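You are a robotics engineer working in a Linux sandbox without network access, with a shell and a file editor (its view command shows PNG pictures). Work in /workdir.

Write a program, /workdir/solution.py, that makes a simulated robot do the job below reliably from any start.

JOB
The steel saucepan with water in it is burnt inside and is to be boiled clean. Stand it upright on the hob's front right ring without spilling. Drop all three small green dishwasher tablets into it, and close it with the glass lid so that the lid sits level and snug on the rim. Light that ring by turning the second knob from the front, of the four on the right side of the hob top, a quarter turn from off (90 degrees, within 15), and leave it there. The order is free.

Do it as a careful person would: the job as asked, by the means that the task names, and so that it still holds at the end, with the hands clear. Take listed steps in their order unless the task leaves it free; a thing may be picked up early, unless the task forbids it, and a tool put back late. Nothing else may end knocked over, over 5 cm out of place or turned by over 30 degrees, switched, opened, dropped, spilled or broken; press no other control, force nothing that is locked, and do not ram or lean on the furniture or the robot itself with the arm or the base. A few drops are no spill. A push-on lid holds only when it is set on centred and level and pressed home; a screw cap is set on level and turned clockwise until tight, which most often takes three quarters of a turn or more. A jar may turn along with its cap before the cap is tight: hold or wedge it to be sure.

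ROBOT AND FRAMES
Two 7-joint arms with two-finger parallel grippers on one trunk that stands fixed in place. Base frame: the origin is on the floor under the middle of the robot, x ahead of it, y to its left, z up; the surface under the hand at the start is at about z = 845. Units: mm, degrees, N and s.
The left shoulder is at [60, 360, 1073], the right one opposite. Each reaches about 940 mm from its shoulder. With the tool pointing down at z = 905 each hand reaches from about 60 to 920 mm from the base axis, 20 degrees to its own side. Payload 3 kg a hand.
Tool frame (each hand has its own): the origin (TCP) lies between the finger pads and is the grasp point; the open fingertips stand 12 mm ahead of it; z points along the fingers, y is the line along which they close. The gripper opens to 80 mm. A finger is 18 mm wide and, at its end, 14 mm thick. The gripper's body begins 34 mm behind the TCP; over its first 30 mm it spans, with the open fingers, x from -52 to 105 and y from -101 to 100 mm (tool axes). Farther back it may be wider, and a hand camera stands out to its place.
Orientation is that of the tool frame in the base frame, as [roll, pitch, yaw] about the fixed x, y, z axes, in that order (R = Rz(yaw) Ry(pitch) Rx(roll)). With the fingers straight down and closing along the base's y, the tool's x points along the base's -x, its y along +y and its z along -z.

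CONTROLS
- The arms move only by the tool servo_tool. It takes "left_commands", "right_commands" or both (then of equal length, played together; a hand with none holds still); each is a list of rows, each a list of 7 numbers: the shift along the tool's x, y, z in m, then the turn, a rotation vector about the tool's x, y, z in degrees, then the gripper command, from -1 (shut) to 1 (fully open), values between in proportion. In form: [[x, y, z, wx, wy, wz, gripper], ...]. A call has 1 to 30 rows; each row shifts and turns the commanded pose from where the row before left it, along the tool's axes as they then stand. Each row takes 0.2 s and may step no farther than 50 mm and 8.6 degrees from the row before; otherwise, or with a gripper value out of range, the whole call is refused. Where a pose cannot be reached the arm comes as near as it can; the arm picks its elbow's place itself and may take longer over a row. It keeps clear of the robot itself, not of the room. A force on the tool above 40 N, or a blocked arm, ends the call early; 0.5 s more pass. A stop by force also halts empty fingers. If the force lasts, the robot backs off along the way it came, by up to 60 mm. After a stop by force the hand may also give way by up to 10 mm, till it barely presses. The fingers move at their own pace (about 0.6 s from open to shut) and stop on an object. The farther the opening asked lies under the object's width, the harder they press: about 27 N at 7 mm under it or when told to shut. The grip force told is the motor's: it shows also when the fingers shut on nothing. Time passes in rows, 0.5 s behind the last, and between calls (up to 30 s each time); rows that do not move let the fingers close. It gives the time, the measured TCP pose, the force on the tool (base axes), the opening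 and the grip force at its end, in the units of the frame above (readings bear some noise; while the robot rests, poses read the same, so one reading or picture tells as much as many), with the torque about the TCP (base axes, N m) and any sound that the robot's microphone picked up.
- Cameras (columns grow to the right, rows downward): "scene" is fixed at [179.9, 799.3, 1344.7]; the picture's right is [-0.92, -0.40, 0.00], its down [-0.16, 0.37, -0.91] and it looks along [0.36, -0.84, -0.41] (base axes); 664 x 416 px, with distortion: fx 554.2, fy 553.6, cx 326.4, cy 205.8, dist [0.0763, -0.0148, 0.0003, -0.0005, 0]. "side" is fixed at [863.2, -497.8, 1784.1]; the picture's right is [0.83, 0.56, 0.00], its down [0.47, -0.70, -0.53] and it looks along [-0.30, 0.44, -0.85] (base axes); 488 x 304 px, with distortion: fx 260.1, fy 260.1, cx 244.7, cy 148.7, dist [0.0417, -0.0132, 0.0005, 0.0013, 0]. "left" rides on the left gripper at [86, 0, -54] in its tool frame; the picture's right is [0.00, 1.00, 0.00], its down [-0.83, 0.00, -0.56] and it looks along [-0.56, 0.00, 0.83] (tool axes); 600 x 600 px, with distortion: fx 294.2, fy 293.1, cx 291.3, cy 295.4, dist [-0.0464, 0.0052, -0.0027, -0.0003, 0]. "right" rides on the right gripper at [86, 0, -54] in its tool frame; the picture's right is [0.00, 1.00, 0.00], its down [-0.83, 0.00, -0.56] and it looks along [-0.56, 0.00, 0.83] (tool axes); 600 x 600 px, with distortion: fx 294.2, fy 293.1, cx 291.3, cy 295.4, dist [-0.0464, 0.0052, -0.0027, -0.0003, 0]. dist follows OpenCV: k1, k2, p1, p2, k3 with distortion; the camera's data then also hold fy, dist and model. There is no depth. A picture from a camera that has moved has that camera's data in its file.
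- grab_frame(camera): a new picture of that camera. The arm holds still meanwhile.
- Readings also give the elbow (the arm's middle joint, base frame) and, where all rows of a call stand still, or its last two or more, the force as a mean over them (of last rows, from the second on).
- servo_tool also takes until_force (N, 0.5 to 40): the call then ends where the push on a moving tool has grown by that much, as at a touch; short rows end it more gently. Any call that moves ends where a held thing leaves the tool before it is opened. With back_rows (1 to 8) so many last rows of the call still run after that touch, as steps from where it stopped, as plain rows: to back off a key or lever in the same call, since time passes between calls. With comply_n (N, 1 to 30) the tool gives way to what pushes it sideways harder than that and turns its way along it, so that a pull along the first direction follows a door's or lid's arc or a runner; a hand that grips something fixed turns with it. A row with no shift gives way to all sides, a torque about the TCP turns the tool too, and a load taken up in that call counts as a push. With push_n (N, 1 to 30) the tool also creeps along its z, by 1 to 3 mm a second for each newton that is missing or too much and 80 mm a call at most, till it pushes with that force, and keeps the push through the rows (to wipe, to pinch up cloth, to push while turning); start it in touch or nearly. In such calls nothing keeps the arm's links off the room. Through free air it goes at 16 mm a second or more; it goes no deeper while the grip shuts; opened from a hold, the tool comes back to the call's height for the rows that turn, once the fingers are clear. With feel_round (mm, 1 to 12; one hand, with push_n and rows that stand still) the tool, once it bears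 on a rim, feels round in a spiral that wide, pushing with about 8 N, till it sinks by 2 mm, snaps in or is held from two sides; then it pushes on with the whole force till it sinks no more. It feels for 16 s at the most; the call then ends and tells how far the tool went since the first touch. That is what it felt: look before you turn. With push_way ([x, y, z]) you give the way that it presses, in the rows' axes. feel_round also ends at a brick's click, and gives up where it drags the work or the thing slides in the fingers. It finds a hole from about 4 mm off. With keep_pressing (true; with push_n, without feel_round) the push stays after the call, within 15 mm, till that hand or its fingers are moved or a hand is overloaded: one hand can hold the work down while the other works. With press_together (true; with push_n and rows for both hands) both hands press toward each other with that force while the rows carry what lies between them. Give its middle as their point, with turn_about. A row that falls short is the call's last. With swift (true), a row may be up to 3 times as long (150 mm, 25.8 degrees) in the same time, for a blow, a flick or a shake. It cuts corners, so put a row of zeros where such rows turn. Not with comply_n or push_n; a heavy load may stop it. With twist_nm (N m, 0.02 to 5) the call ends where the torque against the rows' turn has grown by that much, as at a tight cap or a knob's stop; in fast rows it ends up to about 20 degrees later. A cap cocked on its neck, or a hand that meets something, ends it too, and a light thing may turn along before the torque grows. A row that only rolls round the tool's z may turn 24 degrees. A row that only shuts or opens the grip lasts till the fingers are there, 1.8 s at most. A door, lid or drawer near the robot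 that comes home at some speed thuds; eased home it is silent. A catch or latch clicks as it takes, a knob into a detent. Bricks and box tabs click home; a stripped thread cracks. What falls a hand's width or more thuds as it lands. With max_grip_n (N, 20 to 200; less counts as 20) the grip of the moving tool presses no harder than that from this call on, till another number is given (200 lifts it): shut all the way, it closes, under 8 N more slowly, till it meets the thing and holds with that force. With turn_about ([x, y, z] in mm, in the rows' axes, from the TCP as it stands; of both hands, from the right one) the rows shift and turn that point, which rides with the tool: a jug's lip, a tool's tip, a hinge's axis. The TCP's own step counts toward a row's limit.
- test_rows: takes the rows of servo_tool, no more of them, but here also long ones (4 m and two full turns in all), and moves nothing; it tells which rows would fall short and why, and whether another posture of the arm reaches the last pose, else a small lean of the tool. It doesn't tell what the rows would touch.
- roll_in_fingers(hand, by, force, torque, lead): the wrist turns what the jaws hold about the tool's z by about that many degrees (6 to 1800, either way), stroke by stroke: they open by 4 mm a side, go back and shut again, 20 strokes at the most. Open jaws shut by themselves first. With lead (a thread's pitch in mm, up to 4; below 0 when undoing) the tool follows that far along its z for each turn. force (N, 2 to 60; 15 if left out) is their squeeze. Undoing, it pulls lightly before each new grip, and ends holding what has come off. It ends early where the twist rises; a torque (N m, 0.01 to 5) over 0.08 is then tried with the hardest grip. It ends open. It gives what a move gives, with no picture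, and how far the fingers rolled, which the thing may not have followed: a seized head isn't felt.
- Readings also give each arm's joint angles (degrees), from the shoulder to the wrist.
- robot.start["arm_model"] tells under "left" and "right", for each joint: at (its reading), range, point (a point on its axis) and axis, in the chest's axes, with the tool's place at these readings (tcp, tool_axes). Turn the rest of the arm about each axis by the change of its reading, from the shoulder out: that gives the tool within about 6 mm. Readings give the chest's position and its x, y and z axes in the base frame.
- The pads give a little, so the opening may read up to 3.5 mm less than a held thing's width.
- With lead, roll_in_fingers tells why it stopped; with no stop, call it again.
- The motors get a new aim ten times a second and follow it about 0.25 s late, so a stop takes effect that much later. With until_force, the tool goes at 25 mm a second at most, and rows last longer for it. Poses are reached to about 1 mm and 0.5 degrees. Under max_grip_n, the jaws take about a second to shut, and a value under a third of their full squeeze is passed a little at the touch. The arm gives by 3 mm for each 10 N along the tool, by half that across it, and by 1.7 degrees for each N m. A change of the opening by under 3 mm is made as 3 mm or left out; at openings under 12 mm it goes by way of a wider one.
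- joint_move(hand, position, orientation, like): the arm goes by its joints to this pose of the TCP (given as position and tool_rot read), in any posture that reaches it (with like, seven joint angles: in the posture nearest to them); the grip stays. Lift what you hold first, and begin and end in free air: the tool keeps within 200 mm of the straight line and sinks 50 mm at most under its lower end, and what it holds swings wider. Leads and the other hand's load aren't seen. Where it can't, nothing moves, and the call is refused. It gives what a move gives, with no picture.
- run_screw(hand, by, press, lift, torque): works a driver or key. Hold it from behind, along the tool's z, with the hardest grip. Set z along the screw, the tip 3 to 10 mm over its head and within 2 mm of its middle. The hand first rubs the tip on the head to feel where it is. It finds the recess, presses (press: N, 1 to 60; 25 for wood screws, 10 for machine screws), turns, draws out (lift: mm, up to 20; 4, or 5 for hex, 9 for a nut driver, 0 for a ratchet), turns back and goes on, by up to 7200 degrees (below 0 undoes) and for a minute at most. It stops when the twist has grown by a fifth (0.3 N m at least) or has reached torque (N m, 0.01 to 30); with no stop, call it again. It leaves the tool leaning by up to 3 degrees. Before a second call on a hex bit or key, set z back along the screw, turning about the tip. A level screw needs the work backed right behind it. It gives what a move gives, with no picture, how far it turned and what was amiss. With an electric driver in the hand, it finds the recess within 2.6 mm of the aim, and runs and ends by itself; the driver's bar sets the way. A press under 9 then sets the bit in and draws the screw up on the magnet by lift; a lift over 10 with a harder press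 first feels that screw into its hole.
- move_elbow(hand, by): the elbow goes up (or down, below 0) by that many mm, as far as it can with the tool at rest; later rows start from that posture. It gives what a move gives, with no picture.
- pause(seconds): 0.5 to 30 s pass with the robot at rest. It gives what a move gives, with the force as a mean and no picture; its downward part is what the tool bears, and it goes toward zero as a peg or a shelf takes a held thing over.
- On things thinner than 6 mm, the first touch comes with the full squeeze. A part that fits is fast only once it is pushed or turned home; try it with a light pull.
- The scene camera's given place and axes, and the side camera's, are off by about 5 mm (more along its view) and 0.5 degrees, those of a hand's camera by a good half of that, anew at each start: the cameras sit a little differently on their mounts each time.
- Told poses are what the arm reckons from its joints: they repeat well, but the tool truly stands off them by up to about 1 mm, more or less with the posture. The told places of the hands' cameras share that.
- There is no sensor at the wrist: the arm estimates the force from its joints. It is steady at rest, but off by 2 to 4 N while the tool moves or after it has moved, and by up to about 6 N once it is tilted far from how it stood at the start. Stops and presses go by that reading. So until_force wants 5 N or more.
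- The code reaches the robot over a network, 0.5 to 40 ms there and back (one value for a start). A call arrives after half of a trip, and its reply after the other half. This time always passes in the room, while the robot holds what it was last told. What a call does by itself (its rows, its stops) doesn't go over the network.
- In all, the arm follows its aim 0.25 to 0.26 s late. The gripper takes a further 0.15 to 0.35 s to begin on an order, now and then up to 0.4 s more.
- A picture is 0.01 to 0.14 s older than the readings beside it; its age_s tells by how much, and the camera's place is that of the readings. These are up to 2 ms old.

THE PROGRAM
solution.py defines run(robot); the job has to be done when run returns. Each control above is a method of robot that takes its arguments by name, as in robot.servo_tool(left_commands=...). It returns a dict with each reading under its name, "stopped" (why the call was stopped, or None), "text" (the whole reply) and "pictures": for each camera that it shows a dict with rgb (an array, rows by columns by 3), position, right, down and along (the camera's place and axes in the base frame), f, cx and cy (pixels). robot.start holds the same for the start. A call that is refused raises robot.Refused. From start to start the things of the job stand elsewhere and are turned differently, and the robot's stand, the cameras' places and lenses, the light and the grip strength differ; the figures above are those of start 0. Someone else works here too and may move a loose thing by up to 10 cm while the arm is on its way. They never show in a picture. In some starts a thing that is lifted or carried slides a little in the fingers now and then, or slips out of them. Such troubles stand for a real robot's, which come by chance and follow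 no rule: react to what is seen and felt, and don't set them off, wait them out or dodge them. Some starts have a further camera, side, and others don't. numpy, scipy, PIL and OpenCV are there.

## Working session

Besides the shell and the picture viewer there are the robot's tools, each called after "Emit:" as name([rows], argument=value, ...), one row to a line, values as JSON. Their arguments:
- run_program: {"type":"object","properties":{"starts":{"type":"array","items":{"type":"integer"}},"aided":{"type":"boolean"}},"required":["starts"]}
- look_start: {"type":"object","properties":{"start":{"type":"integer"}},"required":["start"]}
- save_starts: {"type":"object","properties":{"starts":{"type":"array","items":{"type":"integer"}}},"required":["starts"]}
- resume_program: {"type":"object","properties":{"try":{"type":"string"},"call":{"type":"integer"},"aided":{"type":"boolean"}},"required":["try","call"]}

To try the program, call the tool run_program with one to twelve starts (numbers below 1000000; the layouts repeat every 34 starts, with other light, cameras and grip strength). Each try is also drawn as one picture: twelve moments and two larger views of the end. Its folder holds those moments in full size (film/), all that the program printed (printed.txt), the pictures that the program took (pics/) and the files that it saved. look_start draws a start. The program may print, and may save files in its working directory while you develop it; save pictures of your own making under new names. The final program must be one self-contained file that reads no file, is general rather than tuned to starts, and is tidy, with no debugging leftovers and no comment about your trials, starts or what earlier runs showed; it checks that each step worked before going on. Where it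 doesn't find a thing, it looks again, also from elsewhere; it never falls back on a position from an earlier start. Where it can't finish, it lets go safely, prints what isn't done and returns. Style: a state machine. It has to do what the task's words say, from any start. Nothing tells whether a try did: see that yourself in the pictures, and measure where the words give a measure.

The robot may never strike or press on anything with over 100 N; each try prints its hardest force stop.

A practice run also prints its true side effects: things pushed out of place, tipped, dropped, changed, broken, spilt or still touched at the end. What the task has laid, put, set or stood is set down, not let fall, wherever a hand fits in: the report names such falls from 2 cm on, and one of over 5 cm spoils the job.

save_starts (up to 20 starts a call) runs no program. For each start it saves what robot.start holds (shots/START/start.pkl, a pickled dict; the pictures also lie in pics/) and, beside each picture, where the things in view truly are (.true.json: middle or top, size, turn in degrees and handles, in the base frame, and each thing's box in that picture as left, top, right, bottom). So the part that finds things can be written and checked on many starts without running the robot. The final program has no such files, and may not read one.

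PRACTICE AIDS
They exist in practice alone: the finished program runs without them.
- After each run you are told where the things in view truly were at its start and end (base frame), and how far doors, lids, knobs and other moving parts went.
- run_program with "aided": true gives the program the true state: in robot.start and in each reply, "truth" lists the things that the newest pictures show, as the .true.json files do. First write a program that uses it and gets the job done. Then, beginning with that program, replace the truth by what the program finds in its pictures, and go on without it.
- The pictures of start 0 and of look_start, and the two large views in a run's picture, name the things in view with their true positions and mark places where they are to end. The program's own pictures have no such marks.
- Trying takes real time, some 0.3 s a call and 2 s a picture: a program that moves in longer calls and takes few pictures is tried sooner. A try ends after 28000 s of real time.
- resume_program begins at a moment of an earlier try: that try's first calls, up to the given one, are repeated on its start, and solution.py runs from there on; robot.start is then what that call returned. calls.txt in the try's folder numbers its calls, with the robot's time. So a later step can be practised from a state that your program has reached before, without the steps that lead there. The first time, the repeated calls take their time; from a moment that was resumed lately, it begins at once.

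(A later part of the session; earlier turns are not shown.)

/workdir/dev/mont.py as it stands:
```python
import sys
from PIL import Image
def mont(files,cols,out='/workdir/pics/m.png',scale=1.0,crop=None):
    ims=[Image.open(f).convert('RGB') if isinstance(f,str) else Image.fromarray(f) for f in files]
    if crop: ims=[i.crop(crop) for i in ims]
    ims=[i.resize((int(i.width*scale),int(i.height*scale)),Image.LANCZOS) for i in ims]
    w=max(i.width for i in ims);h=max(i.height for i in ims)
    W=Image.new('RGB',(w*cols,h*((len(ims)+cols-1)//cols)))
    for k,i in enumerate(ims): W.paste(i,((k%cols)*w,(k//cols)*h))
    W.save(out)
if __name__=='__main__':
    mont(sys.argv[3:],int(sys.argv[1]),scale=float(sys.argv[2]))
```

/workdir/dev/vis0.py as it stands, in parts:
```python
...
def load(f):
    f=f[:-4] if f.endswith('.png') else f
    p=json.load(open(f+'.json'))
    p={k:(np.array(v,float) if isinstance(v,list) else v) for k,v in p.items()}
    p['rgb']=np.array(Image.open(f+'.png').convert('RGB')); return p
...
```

```bash
cd /workdir && ls dev runs && cat dev/p1_head.py dev/p2_view.py
```

```text
dev:
cal008.pkl
dv.py
e1.py
e2.py
e3.py
e4.py
e5.py
mont.py
p1_head.py
p2_view.py
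p3_find.py
t.py
vis0.py
xlib.py

runs:
003_start0
004_start0
005_start0
006_start0
007_start0
008_start12
008_start14
008_start19
008_start2
008_start25
008_start9
"""Boil the saucepan clean: tablets in, ring lit, pan on the ring, lid on.

All places come from the two hand cameras. Lengths are mm, angles degrees, and
heights in the constants are above the worktop.
"""
import itertools
from dataclasses import dataclass

import cv2
import numpy as np
from scipy import ndimage
from scipy.optimize import least_squares
from scipy.signal import fftconvolve
from scipy.spatial.transform import Rotation

WORKTOP = 845.0                     # nominal height; the survey measures it

PAN_R, PAN_WALL_R, PAN_H = 89.3, 81.5, 93.5
HANDLE_END, HANDLE_H = 265.0, 85.0
TABLET_W, TABLET_L, TABLET_H = 26.0, 36.0, 14.0
LID_R, LID_KNOB_R = 89.5, 20.0
LID_GRIP = 44.0                     # the lid knob's middle above the edge of the lid's steel band
LID_REST = 28.0                     # that edge while the lid lies on its trivet
BURNER_R, BURNER_H, SUPPORT_H = 36.0, 35.0, 48.0
KNOB_R, KNOB_BASE_H, KNOB_TOP_H, KNOB_PITCH = 19.5, 20.0, 33.0, 80.5

UP = np.array([0.0, 0.0, 1.0])


def unit(angle):
    """Horizontal unit vector(s) at this angle from the base's x."""
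    a = np.radians(angle)
    return np.stack([np.cos(a), np.sin(a), np.zeros_like(a)], -1)


def bearing(vector):
    return np.degrees(np.arctan2(vector[1], vector[0]))


def wrap(angle, period=360.0):
    return (angle + period / 2) % period - period / 2


def at_height(point, z):
    return np.array([point[0], point[1], z], float)


def gap_xy(a, b):
    return np.hypot(a[..., 0] - b[..., 0], a[..., 1] - b[..., 1])


# ---------------------------------------------------------------- pictures

class Camera:
    """What is learnt about a hand camera: its mounting error and its colour cast."""

    def __init__(self):
        self.error = np.zeros(6)    # shift (mm) and turn (degrees) in its own axes
        self.white = np.ones(3, np.float32)


class View:
    """One picture of a hand camera, with the geometry to measure in it."""

    def __init__(self, picture, camera, finger_gap):
        self.camera = camera
        self.raw = np.asarray(picture["rgb"], np.float32) + 4
        self.told_position = np.asarray(picture["position"], float)
        self.told_axes = np.array([picture[k] for k in ("right", "down", "along")], float).T
        self.focal = np.array([picture["f"], picture.get("fy", picture["f"])])
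        self.centre = np.array([picture["cx"], picture["cy"]])
        self.dist = np.asarray(picture.get("dist", np.zeros(5)), float)
        rows, cols = np.indices(self.raw.shape[:2])
        x, y = (cols - self.centre[0]) / self.focal[0], (rows - self.centre[1]) / self.focal[1]
        between_fingers = (abs(x) < finger_gap / 200 - 0.06) & (y < 0.68)
        self.clear = ((y < 0.25) | between_fingers).astype(np.float32)

    @property
    def rgb(self):
        return self.raw / self.camera.white

    @property
    def position(self):
        return self.told_position + self.told_axes @ self.camera.error[:3]

    @property
    def axes(self):
        return self.told_axes @ Rotation.from_rotvec(self.camera.error[3:], degrees=True).as_matrix()

    def project(self, points):
        local = (np.asarray(points, float) - self.position) @ self.axes
        depth = np.maximum(local[..., 2], 1e-3)
        x, y = np.clip(local[..., 0] / depth, -2, 2), np.clip(local[..., 1] / depth, -2, 2)
        k1, k2, p1, p2, k3 = self.dist
        r = x * x + y * y
        s = 1 + r * (k1 + r * (k2 + r * k3))
        bent = np.stack([x * s + 2 * p1 * x * y + p2 * (r + 2 * x * x),
                         y * s + p1 * (r + 2 * y * y) + 2 * p2 * x * y], -1)
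        return self.centre + self.focal * bent

    def rays(self, pixels):
        bent = (np.asarray(pixels, float).reshape(-1, 1, 2) - self.centre) / self.focal
        flat = cv2.undistortPoints(bent, np.eye(3), self.dist).reshape(-1, 2)
        return np.c_[flat, np.ones(len(flat))] @ self.axes.T

    def on_level(self, pixels, z):
        rays = self.rays(pixels)
        return self.position + rays * ((z - self.position[2]) / rays[:, 2])[:, None]

    def sample(self, points):
        """Colours at a 2-D array of points, and where the picture shows them."""
        pixels = self.project(points).astype(np.float32)
        colours = cv2.remap(self.rgb, pixels, None, cv2.INTER_LINEAR, borderMode=cv2.BORDER_REPLICATE)
        return colours, cv2.remap(self.clear, pixels, None, cv2.INTER_LINEAR) > 0.99


class Grid:
    """A level raster over a part of the base frame; rows run along x."""

    def __init__(self, low, high, step):
        self.low, self.step = np.array(low[:2], float), step
        axes = [np.arange(low[k], high[k], step) for k in (0, 1)]
        self.xy = np.stack(np.meshgrid(*axes, indexing="ij"), -1)
        self.shape = self.xy.shape[:2]

    @classmethod
    def around(cls, point, reach, step):
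        return cls(np.asarray(point[:2]) - reach, np.asarray(point[:2]) + reach, step)

    def points(self, z):
        return np.dstack([self.xy, np.full(self.shape, z)])

    def read(self, image, points):
        cells = np.rint((points[..., :2] - self.low) / self.step).astype(int)
        cells = np.clip(cells, 0, np.array(self.shape) - 1)
        return image[cells[..., 0], cells[..., 1]]

    def best(self, score, z):
        cell = np.unravel_index(np.argmax(score), self.shape)
        return at_height(self.xy[cell], z), score[cell]


def woodiness(rgb):
    """1 on the orange worktop, 0 on grey, green and black things."""
    red, green, blue = np.moveaxis(np.log(rgb + 4), -1, 0)
    return np.clip((red - blue - 0.3) / 0.35, 0, 1) * np.clip((red - green - 0.05) / 0.12, 0, 1)


def greenness(rgb):
    red, green, blue = np.moveaxis(np.log(rgb), -1, 0)
    return np.minimum(green - red + 0.04, (green - blue) * 0.6)


def edge_directions(rgb, seen):
    """Edges as complex numbers: twice their normal's angle, 1 long where they are distinct."""
    tone = cv2.GaussianBlur(np.log(rgb + 10), (0, 0), 0.8)
    gx, gy = np.gradient(tone, axis=(0, 1))
    field = ((gx + 1j * gy) ** 2).sum(-1) / ((gx ** 2 + gy ** 2).sum(-1) + 0.012)
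    return field * ndimage.binary_erosion(seen, iterations=2)


def ring_kernel(inner, outer, step):
    """Mean over an annulus, and the doubled radial direction in it."""
    n = int(outer / step) + 2
    offsets = (np.arange(-n, n + 1)[:, None] + 1j * np.arange(-n, n + 1)) * step
    weight = np.clip(np.minimum(abs(offsets) - inner, outer - abs(offsets)) / step + 0.5, 0, 1)
    return weight / weight.sum(), np.exp(2j * np.angle(offsets))


def ring_mean(image, grid, inner, outer):
    return fftconvolve(image, ring_kernel(inner, outer, grid.step)[0], "same")


def circle_score(view, grid, z, radius):
    """For each cell: the share of a circle round it that runs along edges."""
    weight, radial = ring_kernel(radius - grid.step, radius + grid.step, grid.step)
    return fftconvolve(edge_directions(*view.sample(grid.points(z))), weight * radial.conj(), "same").real


def darkness(view, grid, z):
    rgb, seen = view.sample(grid.points(z))
    tone = rgb.mean(-1) / np.median(view.rgb.mean(-1))
    return np.clip((0.6 - tone) / 0.25, 0, 1) * seen


def edge_points(view, centre, radius, reach, normal=UP):
    """Pixels of the sharpest edge within `reach` of a circle, and their share of all looked for."""
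    first = np.cross([0, 1, 0], normal)
    first /= np.linalg.norm(first)
    turn = np.linspace(0, 2 * np.pi, 120, endpoint=False)[:, None]
    spokes = np.cos(turn) * first + np.sin(turn) * np.cross(normal, first)
    radii = radius + np.arange(-reach - 1, reach + 1.01, 0.2)
    rgb, seen = view.sample(centre + spokes[:, None] * radii[:, None])
    tone = ndimage.gaussian_filter(np.log(rgb + 10), (0.6, 2, 0), order=(0, 1, 0), mode=("wrap", "nearest", "nearest"))
    slope = np.linalg.norm(tone, axis=-1) / 0.2
    peak = slope.argmax(1)
    good = seen.all(1) & (peak > 2) & (peak < len(radii) - 3) & (slope.max(1) > 0.05)
    return view.project(centre + spokes[good] * radii[peak[good], None]), good.mean()


def fit_circle(view, centre, radius):
    """Refine a level circle in one view: (centre, radius, share of it that lies on an edge)."""
    centre = np.array(centre, float)
    for reach in (2.5, 1.5, 1.0):
        pixels, share = edge_points(view, centre, radius, reach)
        if share < 0.25:
            return centre, radius, 0.0
        points = view.on_level(pixels, centre[2])
        fit = least_squares(lambda q: gap_xy(points, q) - q[2], [*centre[:2], radius], loss="cauchy", f_scale=0.4)
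        centre[:2], radius = fit.x[:2], fit.x[2]
    return centre, radius, share * np.mean(abs(fit.fun) < 0.9)


def fit_tilted_circle(view, centre, radius):
    """Refine a circle of known radius in space: (centre, normal, share that lies on an edge)."""
    def normal(q):
        return np.r_[q[3:], 1] / np.linalg.norm(np.r_[q[3:], 1])

    def misfit(q, rays):
        depth = (q[:3] - view.position) @ normal(q) / (rays @ normal(q))
        return np.r_[np.linalg.norm(view.position + rays * depth[:, None] - q[:3], axis=1) - radius, q[3:] * 3]

    pose = np.r_[centre, 0, 0]
    for reach in (4, 3, 2, 1.5, 1):
        pixels, share = edge_points(view, pose[:3], radius, reach, normal(pose))
        if share < 0.25:
            return pose[:3], normal(pose), 0.0
        fit = least_squares(misfit, pose, args=(view.rays(pixels),), loss="cauchy", f_scale=0.4,
                            x_scale=[1, 1, 1, 0.01, 0.01])
        pose = fit.x
    return pose[:3], normal(pose), share * np.mean(abs(fit.fun) < 0.9)


def match_grain(first, second, grid, z):
    """Pixel pairs where two views show the same piece of wood grain."""
    half, play = 16, 8
    plans, wood = [], True
    for view in (first, second):
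        rgb, seen = view.sample(grid.points(z))
        tone = np.log(rgb[..., 1])
        plans.append(cv2.GaussianBlur(tone, (0, 0), 0.8) - cv2.GaussianBlur(tone, (0, 0), 3))
        wood = wood & seen & (woodiness(cv2.blur(rgb, (3, 3))) > 0.7)
    wood = ndimage.minimum_filter(wood, 2 * half + 6, mode="constant")
    here, there = [], []
    for row, col in np.argwhere(wood[::14, ::14]) * 14:
        top, left, size = row - half - play, col - half - play, 2 * (half + play) + 1
        window = plans[1][max(top, 0):top + size, max(left, 0):left + size]
        if window.shape != (size, size):
            continue
        patch = plans[0][row - half:row + half + 1, col - half:col + half + 1]
        match = cv2.matchTemplate(window, patch, cv2.TM_CCOEFF_NORMED)
        i, j = np.unravel_index(match.argmax(), match.shape)
        if match[i, j] < 0.55 or not (0 < i < 2 * play and 0 < j < 2 * play):
            continue
        local = match[i - 1:i + 2, j - 1:j + 2]
        slope = np.array([local[2, 1] - local[0, 1], local[1, 2] - local[1, 0]]) / 2
        mixed = (local[2, 2] + local[0, 0] - local[0, 2] - local[2, 0]) / 4
        bend = np.array([[local[2, 1] + local[0, 1] - 2 * local[1, 1], mixed],
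                         [mixed, local[1, 2] + local[1, 0] - 2 * local[1, 1]]])
        fine = -np.linalg.lstsq(bend, slope, rcond=None)[0]
        if abs(fine).max() < 1:
            here.append(at_height(grid.xy[row, col], z))
            there.append(at_height(grid.xy[row, col] + (fine + [i - play, j - play]) * grid.step, z))
    return (first.project(here), second.project(there)) if here else None


def calibrate(views, cameras, z):
    """Find the cameras' mounting errors and the worktop's height from its grain seen twice."""
    grid = Grid((250, -800), (900, 350), 1.25)
    pairs = [(a, b, match_grain(a, b, grid, z)) for a, b in itertools.combinations(views, 2)]
    pairs = [pair for pair in pairs if pair[2] is not None]
    spread = np.r_[np.tile([2, 2, 2, 0.3, 0.3, 0.3], len(cameras)), 2]

    def misfit(values):
        for camera, error in zip(cameras, values[:-1].reshape(-1, 6)):
            camera.error = error
        level = z + values[-1]
        misses = [(a.on_level(pa, level) - b.on_level(pb, level))[:, :2].ravel() / np.sqrt(len(pa) + 10) * 4
                  for a, b, (pa, pb) in pairs]
        return np.concatenate(misses + [values / spread * 0.3])

    values = least_squares(misfit, np.zeros(len(spread)), loss="soft_l1", f_scale=0.3, x_scale=spread).x
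    misfit(values)
    return z + values[-1]
```

```bash
cd /workdir && cat dev/p3_find.py dev/dv.py dev/xlib.py
```

```text
# ------------------------------------------------------------ finding things

@dataclass
class Pan:
    rim: np.ndarray                 # the middle of the rim
    yaw: float                      # the way the handle points

    def on_handle(self, distance):
        return self.rim + distance * unit(self.yaw) + (HANDLE_H - PAN_H) * UP

    def handle_gap(self, points):
        along = np.clip((points[..., :2] - self.rim[:2]) @ unit(self.yaw)[:2], 0, HANDLE_END)
        return gap_xy(points, self.rim + along[..., None] * unit(self.yaw))

    def hides(self, view, points):
        """Which of these points lie behind the pan or its handle in the view."""
        def ray_at(z):
            share = (z - points[..., 2:]) / (view.position[2] - points[..., 2:])
            return points + share * (view.position - points)
        body = [gap_xy(ray_at(self.rim[2] - depth), self.rim) < PAN_R + 6 for depth in (0, 30, 60, PAN_H)]
        return np.any(body, axis=0) | (self.handle_gap(ray_at(self.rim[2] - 6)) < 20)


@dataclass
class Tablet:
    top: np.ndarray
    yaw: float                      # the way its long side runs
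    size: tuple = (TABLET_L, TABLET_W)
    failures: int = 0


@dataclass
class Hob:
    ring: np.ndarray                # the front right ring, on top of the pan support
    knobs: np.ndarray               # the tops of the four knobs, from the front


def find_hob(views, z0):
    """The row of four knobs, and the burner beside the foremost of them."""
    grid = Grid((350, -150), (1050, 650), 1.5)
    round_things = np.max([circle_score(v, grid, z0 + KNOB_BASE_H, KNOB_R) for v in views], axis=0)
    round_things = ndimage.maximum_filter(round_things, 3)
    best = 0.0
    for heading in np.arange(-8.0, 8.1, 1.0):
        steps = np.outer(np.arange(4) * KNOB_PITCH, unit(heading))
        row = np.sort([ndimage.shift(round_things, -step[:2] / grid.step, order=0) for step in steps], axis=0)
        first, score = grid.best(row[:2].mean(0) + 0.1 * row[2:].mean(0), z0 + KNOB_TOP_H)
        if score > best:
            best, knobs = score, first + steps
    if best < 0.2:
        return None
    grid = Grid.around(knobs[0] + [0, 170, 0], 130, 1.5)
    burners = []
    for view in views:
        dark = darkness(view, grid, z0 + BURNER_H)
        disc = ring_mean(dark, grid, -1, BURNER_R - 3) - ring_mean(dark, grid, BURNER_R + 3, BURNER_R + 14)
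        burners.append(grid.best(disc, z0 + SUPPORT_H))
    ring, score = max(burners, key=lambda burner: burner[1])
    return Hob(ring, knobs) if score > 0.5 else None


def read_knob(view, top):
    """A hob knob seen from above: (middle of its top, the way its mark points), or None."""
    base = top + (KNOB_BASE_H - KNOB_TOP_H) * UP
    grid = Grid.around(top, 36, 0.5)
    centre, score = grid.best(circle_score(view, grid, base[2], KNOB_R) * (gap_xy(grid.xy, top) < 10), base[2])
    centre, radius, share = fit_circle(view, centre, KNOB_R)
    if share < 0.3 or abs(radius - KNOB_R) > 2:
        return None
    centre[2] = top[2]
    rgb, _ = view.sample(grid.points(top[2]))
    tone = cv2.GaussianBlur(np.log(rgb.mean(-1)), (0, 0), 1)
    out = gap_xy(grid.xy, centre)
    gx, gy = np.gradient(tone)
    bar = np.degrees(np.angle(-((gx + 1j * gy) ** 2)[out < 13].sum())) / 2
    mark, depth = grid.best((ndimage.median_filter(tone, 15) - tone) * (out > 8) * (out < 16.5), top[2])
    aside = wrap(bearing(mark - centre) - bar, 180)
    if depth < 0.25 or abs(aside) > 25:
        return None
    return centre, bearing(mark - centre) - aside


def find_handle(view, rim, expected=None):
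    """The way the handle points from this rim, and how plainly it shows."""
    yaws = np.arange(0, 360, 0.5) if expected is None else expected + np.arange(-30, 30, 0.5)
    along = np.linspace(112, 240, 33)
    half = np.interp(along, [112, 150, 240], [8.5, 9.5, 12.5])
    axis = rim + (HANDLE_H - PAN_H + 2) * UP + unit(yaws)[:, None] * along[:, None]

    def strip(offset):
        return view.sample(axis + unit(yaws + 90)[:, None] * offset[:, None])

    middle, seen = strip(0 * half)
    sides = []
    for side in (1, -1):
        inner, (outer, seen_outer) = strip(side * (half - 2.5))[0], strip(side * (half + 3))
        step = np.linalg.norm(np.log(inner + 10) - np.log(outer + 10), axis=-1)
        sides.append((np.clip(step / 0.6, 0, 1) * (1 - woodiness(inner)) * (1 - woodiness(middle))
                      * (0.5 + 0.5 * woodiness(outer)) * seen * seen_outer).mean(1))
    score = ndimage.gaussian_filter1d(np.sqrt(sides[0] * sides[1]), 1, mode="wrap")
    return wrap(yaws[score.argmax()]), score.max()


def find_rim(view, near, reach):
    """The middle of the pan's rim within `reach` of a guess, or None."""
    grid = Grid.around(near, reach + PAN_R + 10, 1.5)
    hollow = 1 - ring_mean(woodiness(view.sample(grid.points(near[2]))[0]), grid, 45, 80)
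    score = circle_score(view, grid, near[2], PAN_R) * hollow * (gap_xy(grid.xy, near) < reach)
    rim, radius, share = fit_circle(view, grid.best(score, near[2])[0], PAN_R)
    return rim if share > 0.4 and abs(radius - PAN_R) < 3.5 else None


def find_pan(views, z0):
    """The best of all steel rims of the pan's size with a long handle, or None."""
    grid = Grid((200, -850), (950, 300), 2.5)
    found = []
    for view in views:
        rgb, seen = view.sample(grid.points(z0 + PAN_H))
        hollow = ring_mean((1 - woodiness(rgb)) * seen, grid, 45, 80)
        rim, score = grid.best(circle_score(view, grid, z0 + PAN_H, PAN_R) * hollow, z0 + PAN_H)
        yaw, plain = max((find_handle(v, rim) for v in views), key=lambda handle: handle[1])
        found.append((score * plain, Pan(rim, yaw)))
    score, pan = max(found, key=lambda candidate: candidate[0])
    return pan if score > 0.08 else None


def find_lid(views, near, reach):
    """The middle of the lid's band: a steel circle with a black knob over its middle, or None."""
    grid = Grid.around(near, reach + LID_R + 10, 2.0)
    found = []
    for view in views:
        dark = darkness(view, grid, near[2] + LID_GRIP)
        knob = ring_mean(dark, grid, -1, LID_KNOB_R - 3) - 0.7 * ring_mean(dark, grid, LID_KNOB_R + 6, LID_KNOB_R + 20)
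        band = ndimage.maximum_filter(circle_score(view, grid, near[2], LID_R), 3)
        found.append(grid.best(np.maximum(knob, 0) * band * (gap_xy(grid.xy, near) < reach), near[2]))
    band, score = max(found, key=lambda candidate: candidate[1])
    return band if score > 0.12 else None


def find_tablets(view, grid, z):
    """Green blocks of a tablet's size whose tops lie at about this height."""
    rgb, seen = view.sample(grid.points(z))
    rgb = cv2.GaussianBlur(rgb, (0, 0), 1 / grid.step)
    green = (greenness(rgb) > 0.06) & (rgb[..., 1] > 0.5 * np.median(view.rgb[..., 1]))
    labels, count = ndimage.label(ndimage.binary_opening(green & seen, iterations=round(3 / grid.step)))
    tablets = []
    for label in range(1, count + 1):
        points = grid.xy[labels == label].astype(np.float32)
        middle, (a, b), angle = cv2.minAreaRect(points)
        a, b = a + grid.step, b + grid.step
        if 16 < min(a, b) < 40 and 24 < max(a, b) < 50 and len(points) * grid.step ** 2 > 0.7 * a * b:
            tablets.append(Tablet(at_height(middle, z), angle if a > b else angle + 90))
    return tablets


import json,glob,os,time
from PIL import Image
exec(open('/workdir/dev/p1_head.py').read()+open('/workdir/dev/p2_view.py').read()+(open('/workdir/dev/p3_find.py').read() if os.path.exists('/workdir/dev/p3_find.py') else ''))
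from mont import mont
from vis0 import load
np.set_printoptions(precision=1,suppress=True,linewidth=200)
def truth(s):
    d={}
    for f in glob.glob(f'/workdir/shots/{s%34}/pics/*.true.json'):
        for t in json.load(open(f))['things']: d[(t['name'],tuple(t.get('centre',t.get('top'))))]=t
    T=list(d.values()); g=lambda n:[t for t in T if t['name']==n]
    p=g('saucepan')[0]
    return dict(pan=np.array(p['centre'])-83*unit(float(p['yaw'])),yaw=p['yaw'],ring=np.array(g('front right ring')[0]['top']),lid=np.array(g('saucepan lid')[0]['centre']),tabs=[(np.array(t['centre']),t['yaw']) for t in g('dishwasher tablet')],knob=np.array(g('front right hob knob')[0]['centre']))
def white(v):
    px=np.r_[v.raw[460:475,75:95].reshape(-1,3),v.raw[460:475,490:510].reshape(-1,3)]
    w=np.median(px,0); return (w/w.mean()).astype('f4')
def views(d,n=99):
    cams={'left':Camera(),'right':Camera()}; V=[]
    for h in cams: cams[h].white=white(View(load(f'{d}/pics/000_{h}'),cams[h],80))
    for f in sorted(glob.glob(d+'/pics/*.png')):
        h=f[:-4].split('_')[-1]
        if h in cams and '/000_' not in f and len(V)<n: V.append(View(load(f),cams[h],80)); V[-1].name=os.path.basename(f)[:-4]
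    return V,cams
def u8(x): return np.clip(x,0,255).astype('u1')
import numpy as np, cv2, pickle
from scipy.spatial.transform import Rotation as Rot
np.set_printoptions(precision=1, suppress=True, linewidth=200)
def rpy(v): return Rot.from_euler('xyz', v, degrees=True).as_matrix()
def rz(a): return Rot.from_euler('z', a, degrees=True).as_matrix()
def ry(a): return Rot.from_euler('y', a, degrees=True).as_matrix()
def rx(a): return Rot.from_euler('x', a, degrees=True).as_matrix()
DOWN=np.diag([-1.,1,-1])
def down(yaw=0,pitch=0): return rz(yaw)@ry(-pitch)@DOWN   # pitch>0: fingers lean away from the robot
class X:
    def __init__(s,robot):
        s.r=robot; s.last=robot.start; s.g={'left':1.,'right':1.}; s.n=0
    def pose(s,h): return np.array(s.last[h+'_position'],float), rpy(s.last[h+'_tool_rot'])
    def rows(s,p0,R0,p1,R1,g,step=40,rstep=8):
        rv=Rot.from_matrix(R0.T@R1).as_rotvec(degrees=True)
        n=int(max(1,np.ceil(np.linalg.norm(p1-p0)/step),np.ceil(np.linalg.norm(rv)/rstep)))
        out=[];R=R0
        for i in range(n):
            out.append(list(R.T@(p1-p0)/n/1000)+list(rv/n)+[g]); R=R@Rot.from_rotvec(rv/n,degrees=True).as_matrix()
        return [[float(v) for v in r] for r in out]
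    def show(s,h,tag=''):
        L=s.last
        print(tag,h,'t',L['time'],'p',L[h+'_position'],'r',L[h+'_tool_rot'],'F',L[h+'_contact_force'],'T',L[h+'_ft_torque'],'gap',L[h+'_finger_gap'],'ff',L[h+'_finger_force'],'stop',L['stopped'])
    def send(s,h,rows,tag='',**k):
        for i in range(0,len(rows),30):
            s.last=s.r.servo_tool(**{h+'_commands':rows[i:i+30]},**k)
            if s.last['stopped']: break
        s.show(h,tag); return s.last
    def move(s,h,p,R=None,g=None,step=40,rstep=8,tag='',**k):
        p0,R0=s.pose(h)
        if g is not None: s.g[h]=g
        return s.send(h,s.rows(p0,R0,np.array(p,float),R0 if R is None else R,s.g[h],step,rstep),tag,**k)
    def rel(s,h,d,**k): return s.move(h,s.pose(h)[0]+np.array(d,float),**k)
    def grip(s,h,g,n=1,**k):
        s.g[h]=g; return s.send(h,[[0,0,0,0,0,0,g]]*n,'grip',**k)
    def pic(s,c):
        s.lp=s.r.grab_frame(camera=c); return s.lp['pictures'][c]
    def pause(s,h,t=1):
        s.last=s.r.pause(seconds=t); s.show(h,'pause')
def thing(st,n): return [t for t in st['truth'] if t['name']==n]
def tr(x,c,n):
    x.pic(c); print('   TRUTH',[(t['centre'],t.get('yaw'),t.get('tilt'),t.get('foot_top_z'),t.get('now')) for t in x.lp['truth'] if t['name']==n])
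def panT(x,c='scene'):
    x.pic(c); t=[t for t in x.lp['truth'] if t['name']=='saucepan'][0]
    a=np.radians(t['yaw']); u=np.array([np.cos(a),np.sin(a),0]); C=np.array(t['centre'])-83*u
    print('   PAN',C,t['yaw'],t['tilt'],t['foot_top_z']); return C,t['yaw']
def path_rows(poses,g):
    out=[]
    for (p0,R0),(p1,R1) in zip(poses,poses[1:]):
        out.append([float(v) for v in list(R0.T@(p1-p0)/1000)+list(Rot.from_matrix(R0.T@R1).as_rotvec(degrees=True))+[g]])
    return out
def rigid(x,hs,piv,d,ang,n,**k):
    piv=np.array(piv,float); d=np.array(d,float); cm={}
    for h in hs:
        p,R=x.pose(h)
        cm[h+'_commands']=path_rows([(piv+d*t+rz(ang*t)@(p-piv),rz(ang*t)@R) for t in np.linspace(0,1,n+1)],x.g[h])
    x.last=x.r.servo_tool(**cm,**k)
    for h in hs: x.show(h)
```

```bash
cd /workdir && cat dev/e3.py dev/e4.py dev/e5.py summ.py; python3 summ.py | head -50; python3 dev/mont.py 3 0.8 runs/008_start9/pics/00[1-9]*.png; ls runs/008_start9/pics
```

```text
def run(robot):
    x=X(robot); st=robot.start
    c=np.array([645.,-272.,0]); a=np.radians(-162); u=np.array([np.cos(a),np.sin(a),0])
    g=c+u*140
    x.move('right',[g[0],g[1],990],down(18),g=0.3)
    x.move('right',[g[0],g[1],928],down(18),step=20)
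    x.grip('right',-1)
    rigid(x,['right'],c,[0,-40,0],0,8); C,a=panT(x)
    rigid(x,['right'],C,[0,0,0],-90-a,20); C,a=panT(x)
    rigid(x,['right'],C,[-50,0,0],0,8); C,a=panT(x)
    rigid(x,['right'],C,[0,40,0],0,8); C,a=panT(x)
    x.grip('right',0.3); C,a=panT(x)
    u=rz(a)@[1,0,0]; C[2]=0
    x.rel('right',[0,0,50])
    x.move('right',C+u*190+[0,0,990],down(a+180)); x.move('right',C+u*190+[0,0,928])
    R=down(a+90,20)
    x.move('left',C-u*81+[0,0,1100],R,g=0); x.move('left',C-u*81+[0,0,922]-R[:,2]*60); x.move('left',C-u*81+[0,0,922],step=15)
    x.grip('left',-1); x.grip('right',-1)
    B=['left','right']
    rigid(x,B,C,[0,0,20],0,5); panT(x)
    rigid(x,B,C,[0,0,80],0,8); panT(x)
    rigid(x,B,C,[643-C[0],297-C[1],0],0,30); panT(x)
    rigid(x,B,C,[0,0,-40],0,5)
    rigid(x,B,C,[0,0,-25],0,8,until_force=6); panT(x)
    x.g={'left':0,'right':0.3}
    rigid(x,B,C,[0,0,0],0,3)
    rigid(x,B,C,[0,0,100],0,5); panT(x)
def lidT(x,c='left'):
    x.pic(c); print('   LID',[(t['centre'],t.get('tilt'),t.get('foot_top_z')) for t in x.lp['truth'] if t['name'] in('saucepan lid','saucepan')])
    return np.array([t for t in x.lp['truth'] if t['name']=='saucepan lid'][0]['handles'][0])
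def run(robot):
    x=X(robot); x.show=lambda h,tag='': print(h[0],x.last[h+'_position'],x.last[h+'_contact_force'],x.last[h+'_ft_torque'],x.last[h+'_finger_gap'],(x.last['stopped'] or '')[:20]) if tag else None
    x.move('right',[450,-400,1150],down(0))
    x.move('left',[484,164,1080],down(0))
    x.move('left',[484,164,920],down(-61),g=0.4); x.pic('left')
    x.move('left',[484,164,860],step=15,until_force=8,tag='t'); x.grip('left',-1); x.pic('left')
    x.rel('left',[0,0,190]); x.move('left',[642,297,1050],down(0)); x.pic('left')
    x.move('left',[642,297,968],tag='t'); x.pic('left'); x.grip('left',0); print(x.last['text'][-200:]); x.move('left',[670,297,1150],g=1); x.pic('left')
    print([t for t in x.lp['truth'] if 'tablet' in t['name']])
    x.move('left',[700,-21,1050],down(0)); x.move('left',[700,-21,980]); x.pic('left')
    k=np.array([700,-21,917.])
    for off in ([0,0],[4,0],[0,8],[-12,0]):
        x.move('left',k+[0,0,40],g=1); x.move('left',k,step=15,until_force=8,tag='t'); x.grip('left',-1)
        x.move('left',[k[0],k[1],1075],tag='lift'); lidT(x)
        x.move('left',[642+off[0],297+off[1],1075]); lidT(x)
        x.move('left',[642+off[0],297+off[1],1020],step=5,until_force=7,tag='down'); lidT(x)
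        x.grip('left',1); x.move('left',[660,297,1130]); k=lidT(x)
def run(robot):
    x=X(robot); x.show=lambda *a:None
    def at(h,cam,yaw,lean):
        R=down(yaw,lean); p=np.array(cam,float)-R@[86,0,-54]
        x.move(h,p,R,step=50,rstep=8.5)
        if np.linalg.norm(x.pose(h)[0]-p)>3: print('short',h,cam,x.pose(h)[0]-p)
    at('left',(500,300,1230),0,-10); x.pic('left')
    at('right',(440,-150,1230),0,-10); x.pic('right')
    at('right',(500,-560,1230),40,-10); x.pic('right')
    at('right',(700,-380,1230),150,-10); x.pic('right')
    at('right',(500,-560,1230),40,-10)
    at('left',(600,130,1200),-110,-10); x.pic('left')
import json,glob,pickle,os,numpy as np
def truth(s):
    d={}
    for f in glob.glob(f'shots/{s}/pics/*.true.json'):
        for t in json.load(open(f))['things']:
            d[(t['name'],tuple(t.get('centre',t.get('top'))))]=t
    return list(d.values())
if __name__=='__main__':
  names=set()
  for s in range(34):
    st=pickle.load(open(f'shots/{s}/start.pkl','rb'))
    T=truth(s)
    names|={t['name'] for t in T}
    g=lambda n:[t for t in T if t['name']==n]
    p=g('saucepan')[0]; a=np.radians(p['yaw']); c=np.array(p['centre'][:2])-83*np.array([np.cos(a),np.sin(a)])
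    r=g('front right ring')[0]['top']
    print(s,len(st['pictures']),'ring',r[:2],'pan',c.round().tolist(),p['yaw'],'lid',(np.array(g('saucepan lid')[0]['centre'])-r)[:2].tolist(),'tabs',[[int(v) for v in t['centre'][:2]] for t in g('dishwasher tablet')], np.round(st['pictures']['scene']['position']).astype(int).tolist())
  print(names)
0 4 ring [643.0, 297.0] pan [645.0, -272.0] -162.0 lid [57.0, -318.0] tabs [[526, 8], [484, 164], [478, -75]] [180, 799, 1345]
1 4 ring [593.0, 247.0] pan [593.0, -307.0] -176.0 lid [57.0, -318.0] tabs [[449, -77], [504, -106], [456, -163]] [712, 804, 1196]
2 4 ring [593.0, 347.0] pan [447.0, -231.0] -85.0 lid [57.0, -318.0] tabs [[515, -29], [672, -131], [358, -98]] [51, 731, 1395]
3 4 ring [543.0, 297.0] pan [550.0, -250.0] -90.0 lid [57.0, -318.0] tabs [[361, -128], [310, -174], [293, -260]] [634, 867, 1192]
4 4 ring [643.0, 247.0] pan [650.0, -300.0] -90.0 lid [57.0, -318.0] tabs [[558, -77], [477, -192], [473, -301]] [206, 747, 1338]
5 4 ring [593.0, 347.0] pan [572.0, -175.0] -84.0 lid [57.0, -318.0] tabs [[396, -94], [477, -33], [429, -243]] [3, -763, 1425]
6 4 ring [643.0, 247.0] pan [482.0, -324.0] -41.0 lid [57.0, -318.0] tabs [[517, -28], [558, -151], [484, -168]] [320, 747, 1398]
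7 4 ring [593.0, 347.0] pan [600.0, -200.0] -90.0 lid [57.0, -318.0] tabs [[473, 0], [448, -194], [397, -123]] [231, 886, 1276]
8 4 ring [643.0, 297.0] pan [673.0, -272.0] 172.0 lid [57.0, -318.0] tabs [[495, 31], [551, -96], [475, -85]] [364, -821, 1410]
9 4 ring [593.0, 297.0] pan [450.0, -369.0] -13.0 lid [57.0, -318.0] tabs [[470, 52], [436, -88], [335, -171]] [11, -842, 1416]
10 4 ring [643.0, 347.0] pan [512.0, -260.0] -98.0 lid [57.0, -318.0] tabs [[550, 33], [472, 238], [653, -259]] [136, 816, 1214]
11 4 ring [593.0, 247.0] pan [600.0, -300.0] -90.0 lid [57.0, -318.0] tabs [[427, -138], [447, -284], [384, -353]] [622, 776, 1364]
12 4 ring [593.0, 247.0] pan [525.0, -446.0] 90.0 lid [57.0, -318.0] tabs [[397, -222], [441, -32], [402, -340]] [870, 1069, 1339]
13 4 ring [643.0, 247.0] pan [641.0, -402.0] -178.0 lid [57.0, -318.0] tabs [[429, -209], [479, 23], [589, -216]] [99, 700, 1398]
14 4 ring [593.0, 297.0] pan [424.0, -384.0] -2.0 lid [57.0, -318.0] tabs [[511, -132], [547, -246], [695, -190]] [87, 723, 1416]
15 4 ring [593.0, 247.0] pan [512.0, -450.0] 76.0 lid [57.0, -318.0] tabs [[466, -94], [327, -204], [329, -284]] [224, -1033, 1278]
16 4 ring [643.0, 247.0] pan [646.0, -376.0] -172.0 lid [57.0, -318.0] tabs [[483, -22], [423, -213], [555, -141]] [-167, -1138, 1440]
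17 4 ring [643.0, 347.0] pan [658.0, -249.0] -180.0 lid [57.0, -318.0] tabs [[485, 18], [531, -87], [472, -91]] [272, 911, 1201]
18 4 ring [643.0, 297.0] pan [626.0, -250.0] -87.0 lid [57.0, -318.0] tabs [[499, 53], [480, -242], [531, -6]] [53, -835, 1385]
19 4 ring [643.0, 347.0] pan [652.0, -282.0] 174.0 lid [57.0, -318.0] tabs [[550, -86], [612, -114], [390, -107]] [870, 812, 1379]
20 4 ring [593.0, 297.0] pan [600.0, -250.0] -90.0 lid [57.0, -318.0] tabs [[427, 143], [414, -267], [402, -206]] [488, 833, 1395]
21 4 ring [643.0, 297.0] pan [650.0, -250.0] -90.0 lid [57.0, -318.0] tabs [[477, 70], [431, -264], [471, -201]] [-10, -802, 1426]
22 4 ring [593.0, 297.0] pan [600.0, -250.0] -90.0 lid [57.0, -318.0] tabs [[513, -126], [382, -205], [434, -244]] [22, -922, 1202]
23 4 ring [643.0, 347.0] pan [682.0, -244.0] 179.0 lid [57.0, -318.0] tabs [[485, 123], [575, -106], [481, -119]] [320, -776, 1414]
24 4 ring [593.0, 347.0] pan [591.0, -209.0] -84.0 lid [57.0, -318.0] tabs [[438, 3], [394, -142], [378, -77]] [-77, -1222, 1311]
25 4 ring [543.0, 247.0] pan [550.0, -300.0] -90.0 lid [57.0, -318.0] tabs [[416, 4], [382, -252], [416, -317]] [483, 782, 1377]
26 4 ring [593.0, 297.0] pan [545.0, -339.0] -156.0 lid [57.0, -318.0] tabs [[501, -92], [467, -36], [500, -174]] [604, 854, 1219]
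27 4 ring [643.0, 247.0] pan [500.0, -343.0] -1.0 lid [57.0, -318.0] tabs [[573, -56], [471, -80], [485, 27]] [495, 813, 1351]
28 4 ring [593.0, 297.0] pan [529.0, -270.0] 175.0 lid [57.0, -318.0] tabs [[434, -62], [516, 3], [447, 10]] [310, -787, 1374]
29 4 ring [593.0, 297.0] pan [600.0, -250.0] -90.0 lid [57.0, -318.0] tabs [[427, 232], [493, 14], [377, -145]] [312, 853, 1291]
30 4 ring [593.0, 247.0] pan [445.0, -344.0] -25.0 lid [57.0, -318.0] tabs [[421, 51], [423, -101], [519, -99]] [81, -951, 1304]
31 4 ring [593.0, 297.0] pan [425.0, -281.0] -97.0 lid [57.0, -318.0] tabs [[435, -75], [640, -177], [438, 0]] [567, 828, 1251]
32 4 ring [593.0, 297.0] pan [579.0, -324.0] -155.0 lid [57.0, -318.0] tabs [[434, 222], [367, -144], [454, -45]] [136, -919, 1428]
33 4 ring [643.0, 297.0] pan [589.0, -324.0] -166.0 lid [57.0, -318.0] tabs [[552, 0], [472, 165], [500, -26]] [-8, -1118, 1510]
{'saucepan', 'front right hob knob', 'mug', 'dishwasher tablet', 'pan support', 'kettle lid', 'top drawer', 'oven temperature dial', 'hood fan', 'small burner cap', 'saucepan lid', 'ignition button', 'medium burner cap', 'front left hob knob', 'tablet tub', 'hood visor', 'front right ring', 'stove kettle', 'steel trivet', 'large burner cap', 'back right hob knob', 'back left hob knob'}
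000_left.json
000_left.png
000_right.json
000_right.png
000_scene.json
000_scene.png
000_side.json
000_side.png
002_left.json
002_left.png
004_right.json
004_right.png
007_right.json
007_right.png
009_right.json
009_right.png
013_left.json
013_left.png
```

View /workdir/start0/pics/000_side.png

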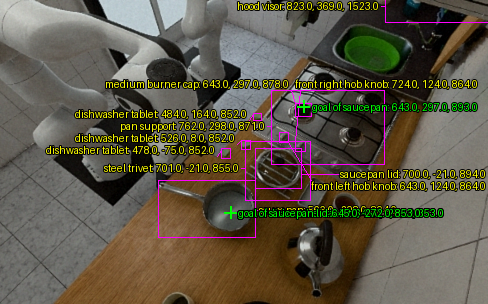

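```bash
cd /workdir && python3 dev/mont.py 3 0.8 runs/008_start9/pics/00[1-9]*.png runs/008_start9/pics/01*.png runs/008_start9/pics/000_scene.png; python3 - <<'E'
import json,glob
seen=set()
for s in (0,9):
  for f in glob.glob(f'/workdir/shots/{s}/pics/*.true.json'):
    for t in json.load(open(f))['things']:
        k=(s,t['name'])
        if k in seen: continue
        seen.add(k)
        if s==0: print({a:b for a,b in t.items() if a!='box'})
E
```

```text
{'name': 'saucepan', 'centre': [566.0, -298.0, 894.0], 'size': [344.0, 178.0, 97.0], 'yaw': -162.0, 'tilt': 0, 'foot_top_z': [845.0, 942.0], 'handles': [[462.0, -331.0, 930.0]]}
{'name': 'front right ring', 'top': [643.0, 297.0, 893.0], 'size': [170.0, 170.0], 'yaw': -90.0}
{'name': 'dishwasher tablet', 'centre': [526.0, 8.0, 852.0], 'size': [26.0, 36.0, 14.0], 'yaw': 148.0, 'tilt': 0, 'foot_top_z': [845.0, 859.0]}
{'name': 'saucepan lid', 'centre': [700.0, -21.0, 894.0], 'size': [180.0, 180.0, 58.0], 'yaw': -90.0, 'tilt': 0, 'foot_top_z': [865.0, 923.0], 'handles': [[700.0, -21.0, 917.0]]}
{'name': 'front right hob knob', 'centre': [724.0, 124.0, 864.0], 'handles': [[724.0, 124.0, 874.0]], 'moves': 'turns', 'axis': [0.0, 0.0, 1.0], 'pivot': [724.0, 124.0, 854.0], 'now': 0.0, 'shut_open': [0.0, 160.0]}
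{'name': 'hood visor', 'centre': [823.0, 369.0, 1523.0], 'handles': [[755.0, 368.0, 1516.0]], 'moves': 'slides', 'axis': [-1.0, 0.0, 0.0], 'now': 0.0, 'shut_open': [0.0, 140.0]}
{'name': 'medium burner cap', 'centre': [643.0, 297.0, 878.0], 'size': [72.0, 72.0, 9.0], 'yaw': -90.0, 'tilt': 0, 'foot_top_z': [874.0, 882.0]}
{'name': 'front left hob knob', 'centre': [643.0, 124.0, 864.0], 'handles': [[643.0, 124.0, 874.0]], 'moves': 'turns', 'axis': [0.0, 0.0, 1.0], 'pivot': [643.0, 124.0, 854.0], 'now': 0.0, 'shut_open': [0.0, 160.0]}
{'name': 'steel trivet', 'centre': [701.0, -21.0, 855.0], 'size': [190.0, 198.0, 21.0], 'yaw': -90.0, 'tilt': 0, 'foot_top_z': [844.0, 865.0]}
{'name': 'pan support', 'centre': [762.0, 298.0, 871.0], 'size': [220.0, 475.0, 46.0], 'yaw': -90.0, 'tilt': 0, 'foot_top_z': [848.0, 893.0], 'handles': [[762.0, 298.0, 887.0]]}
```

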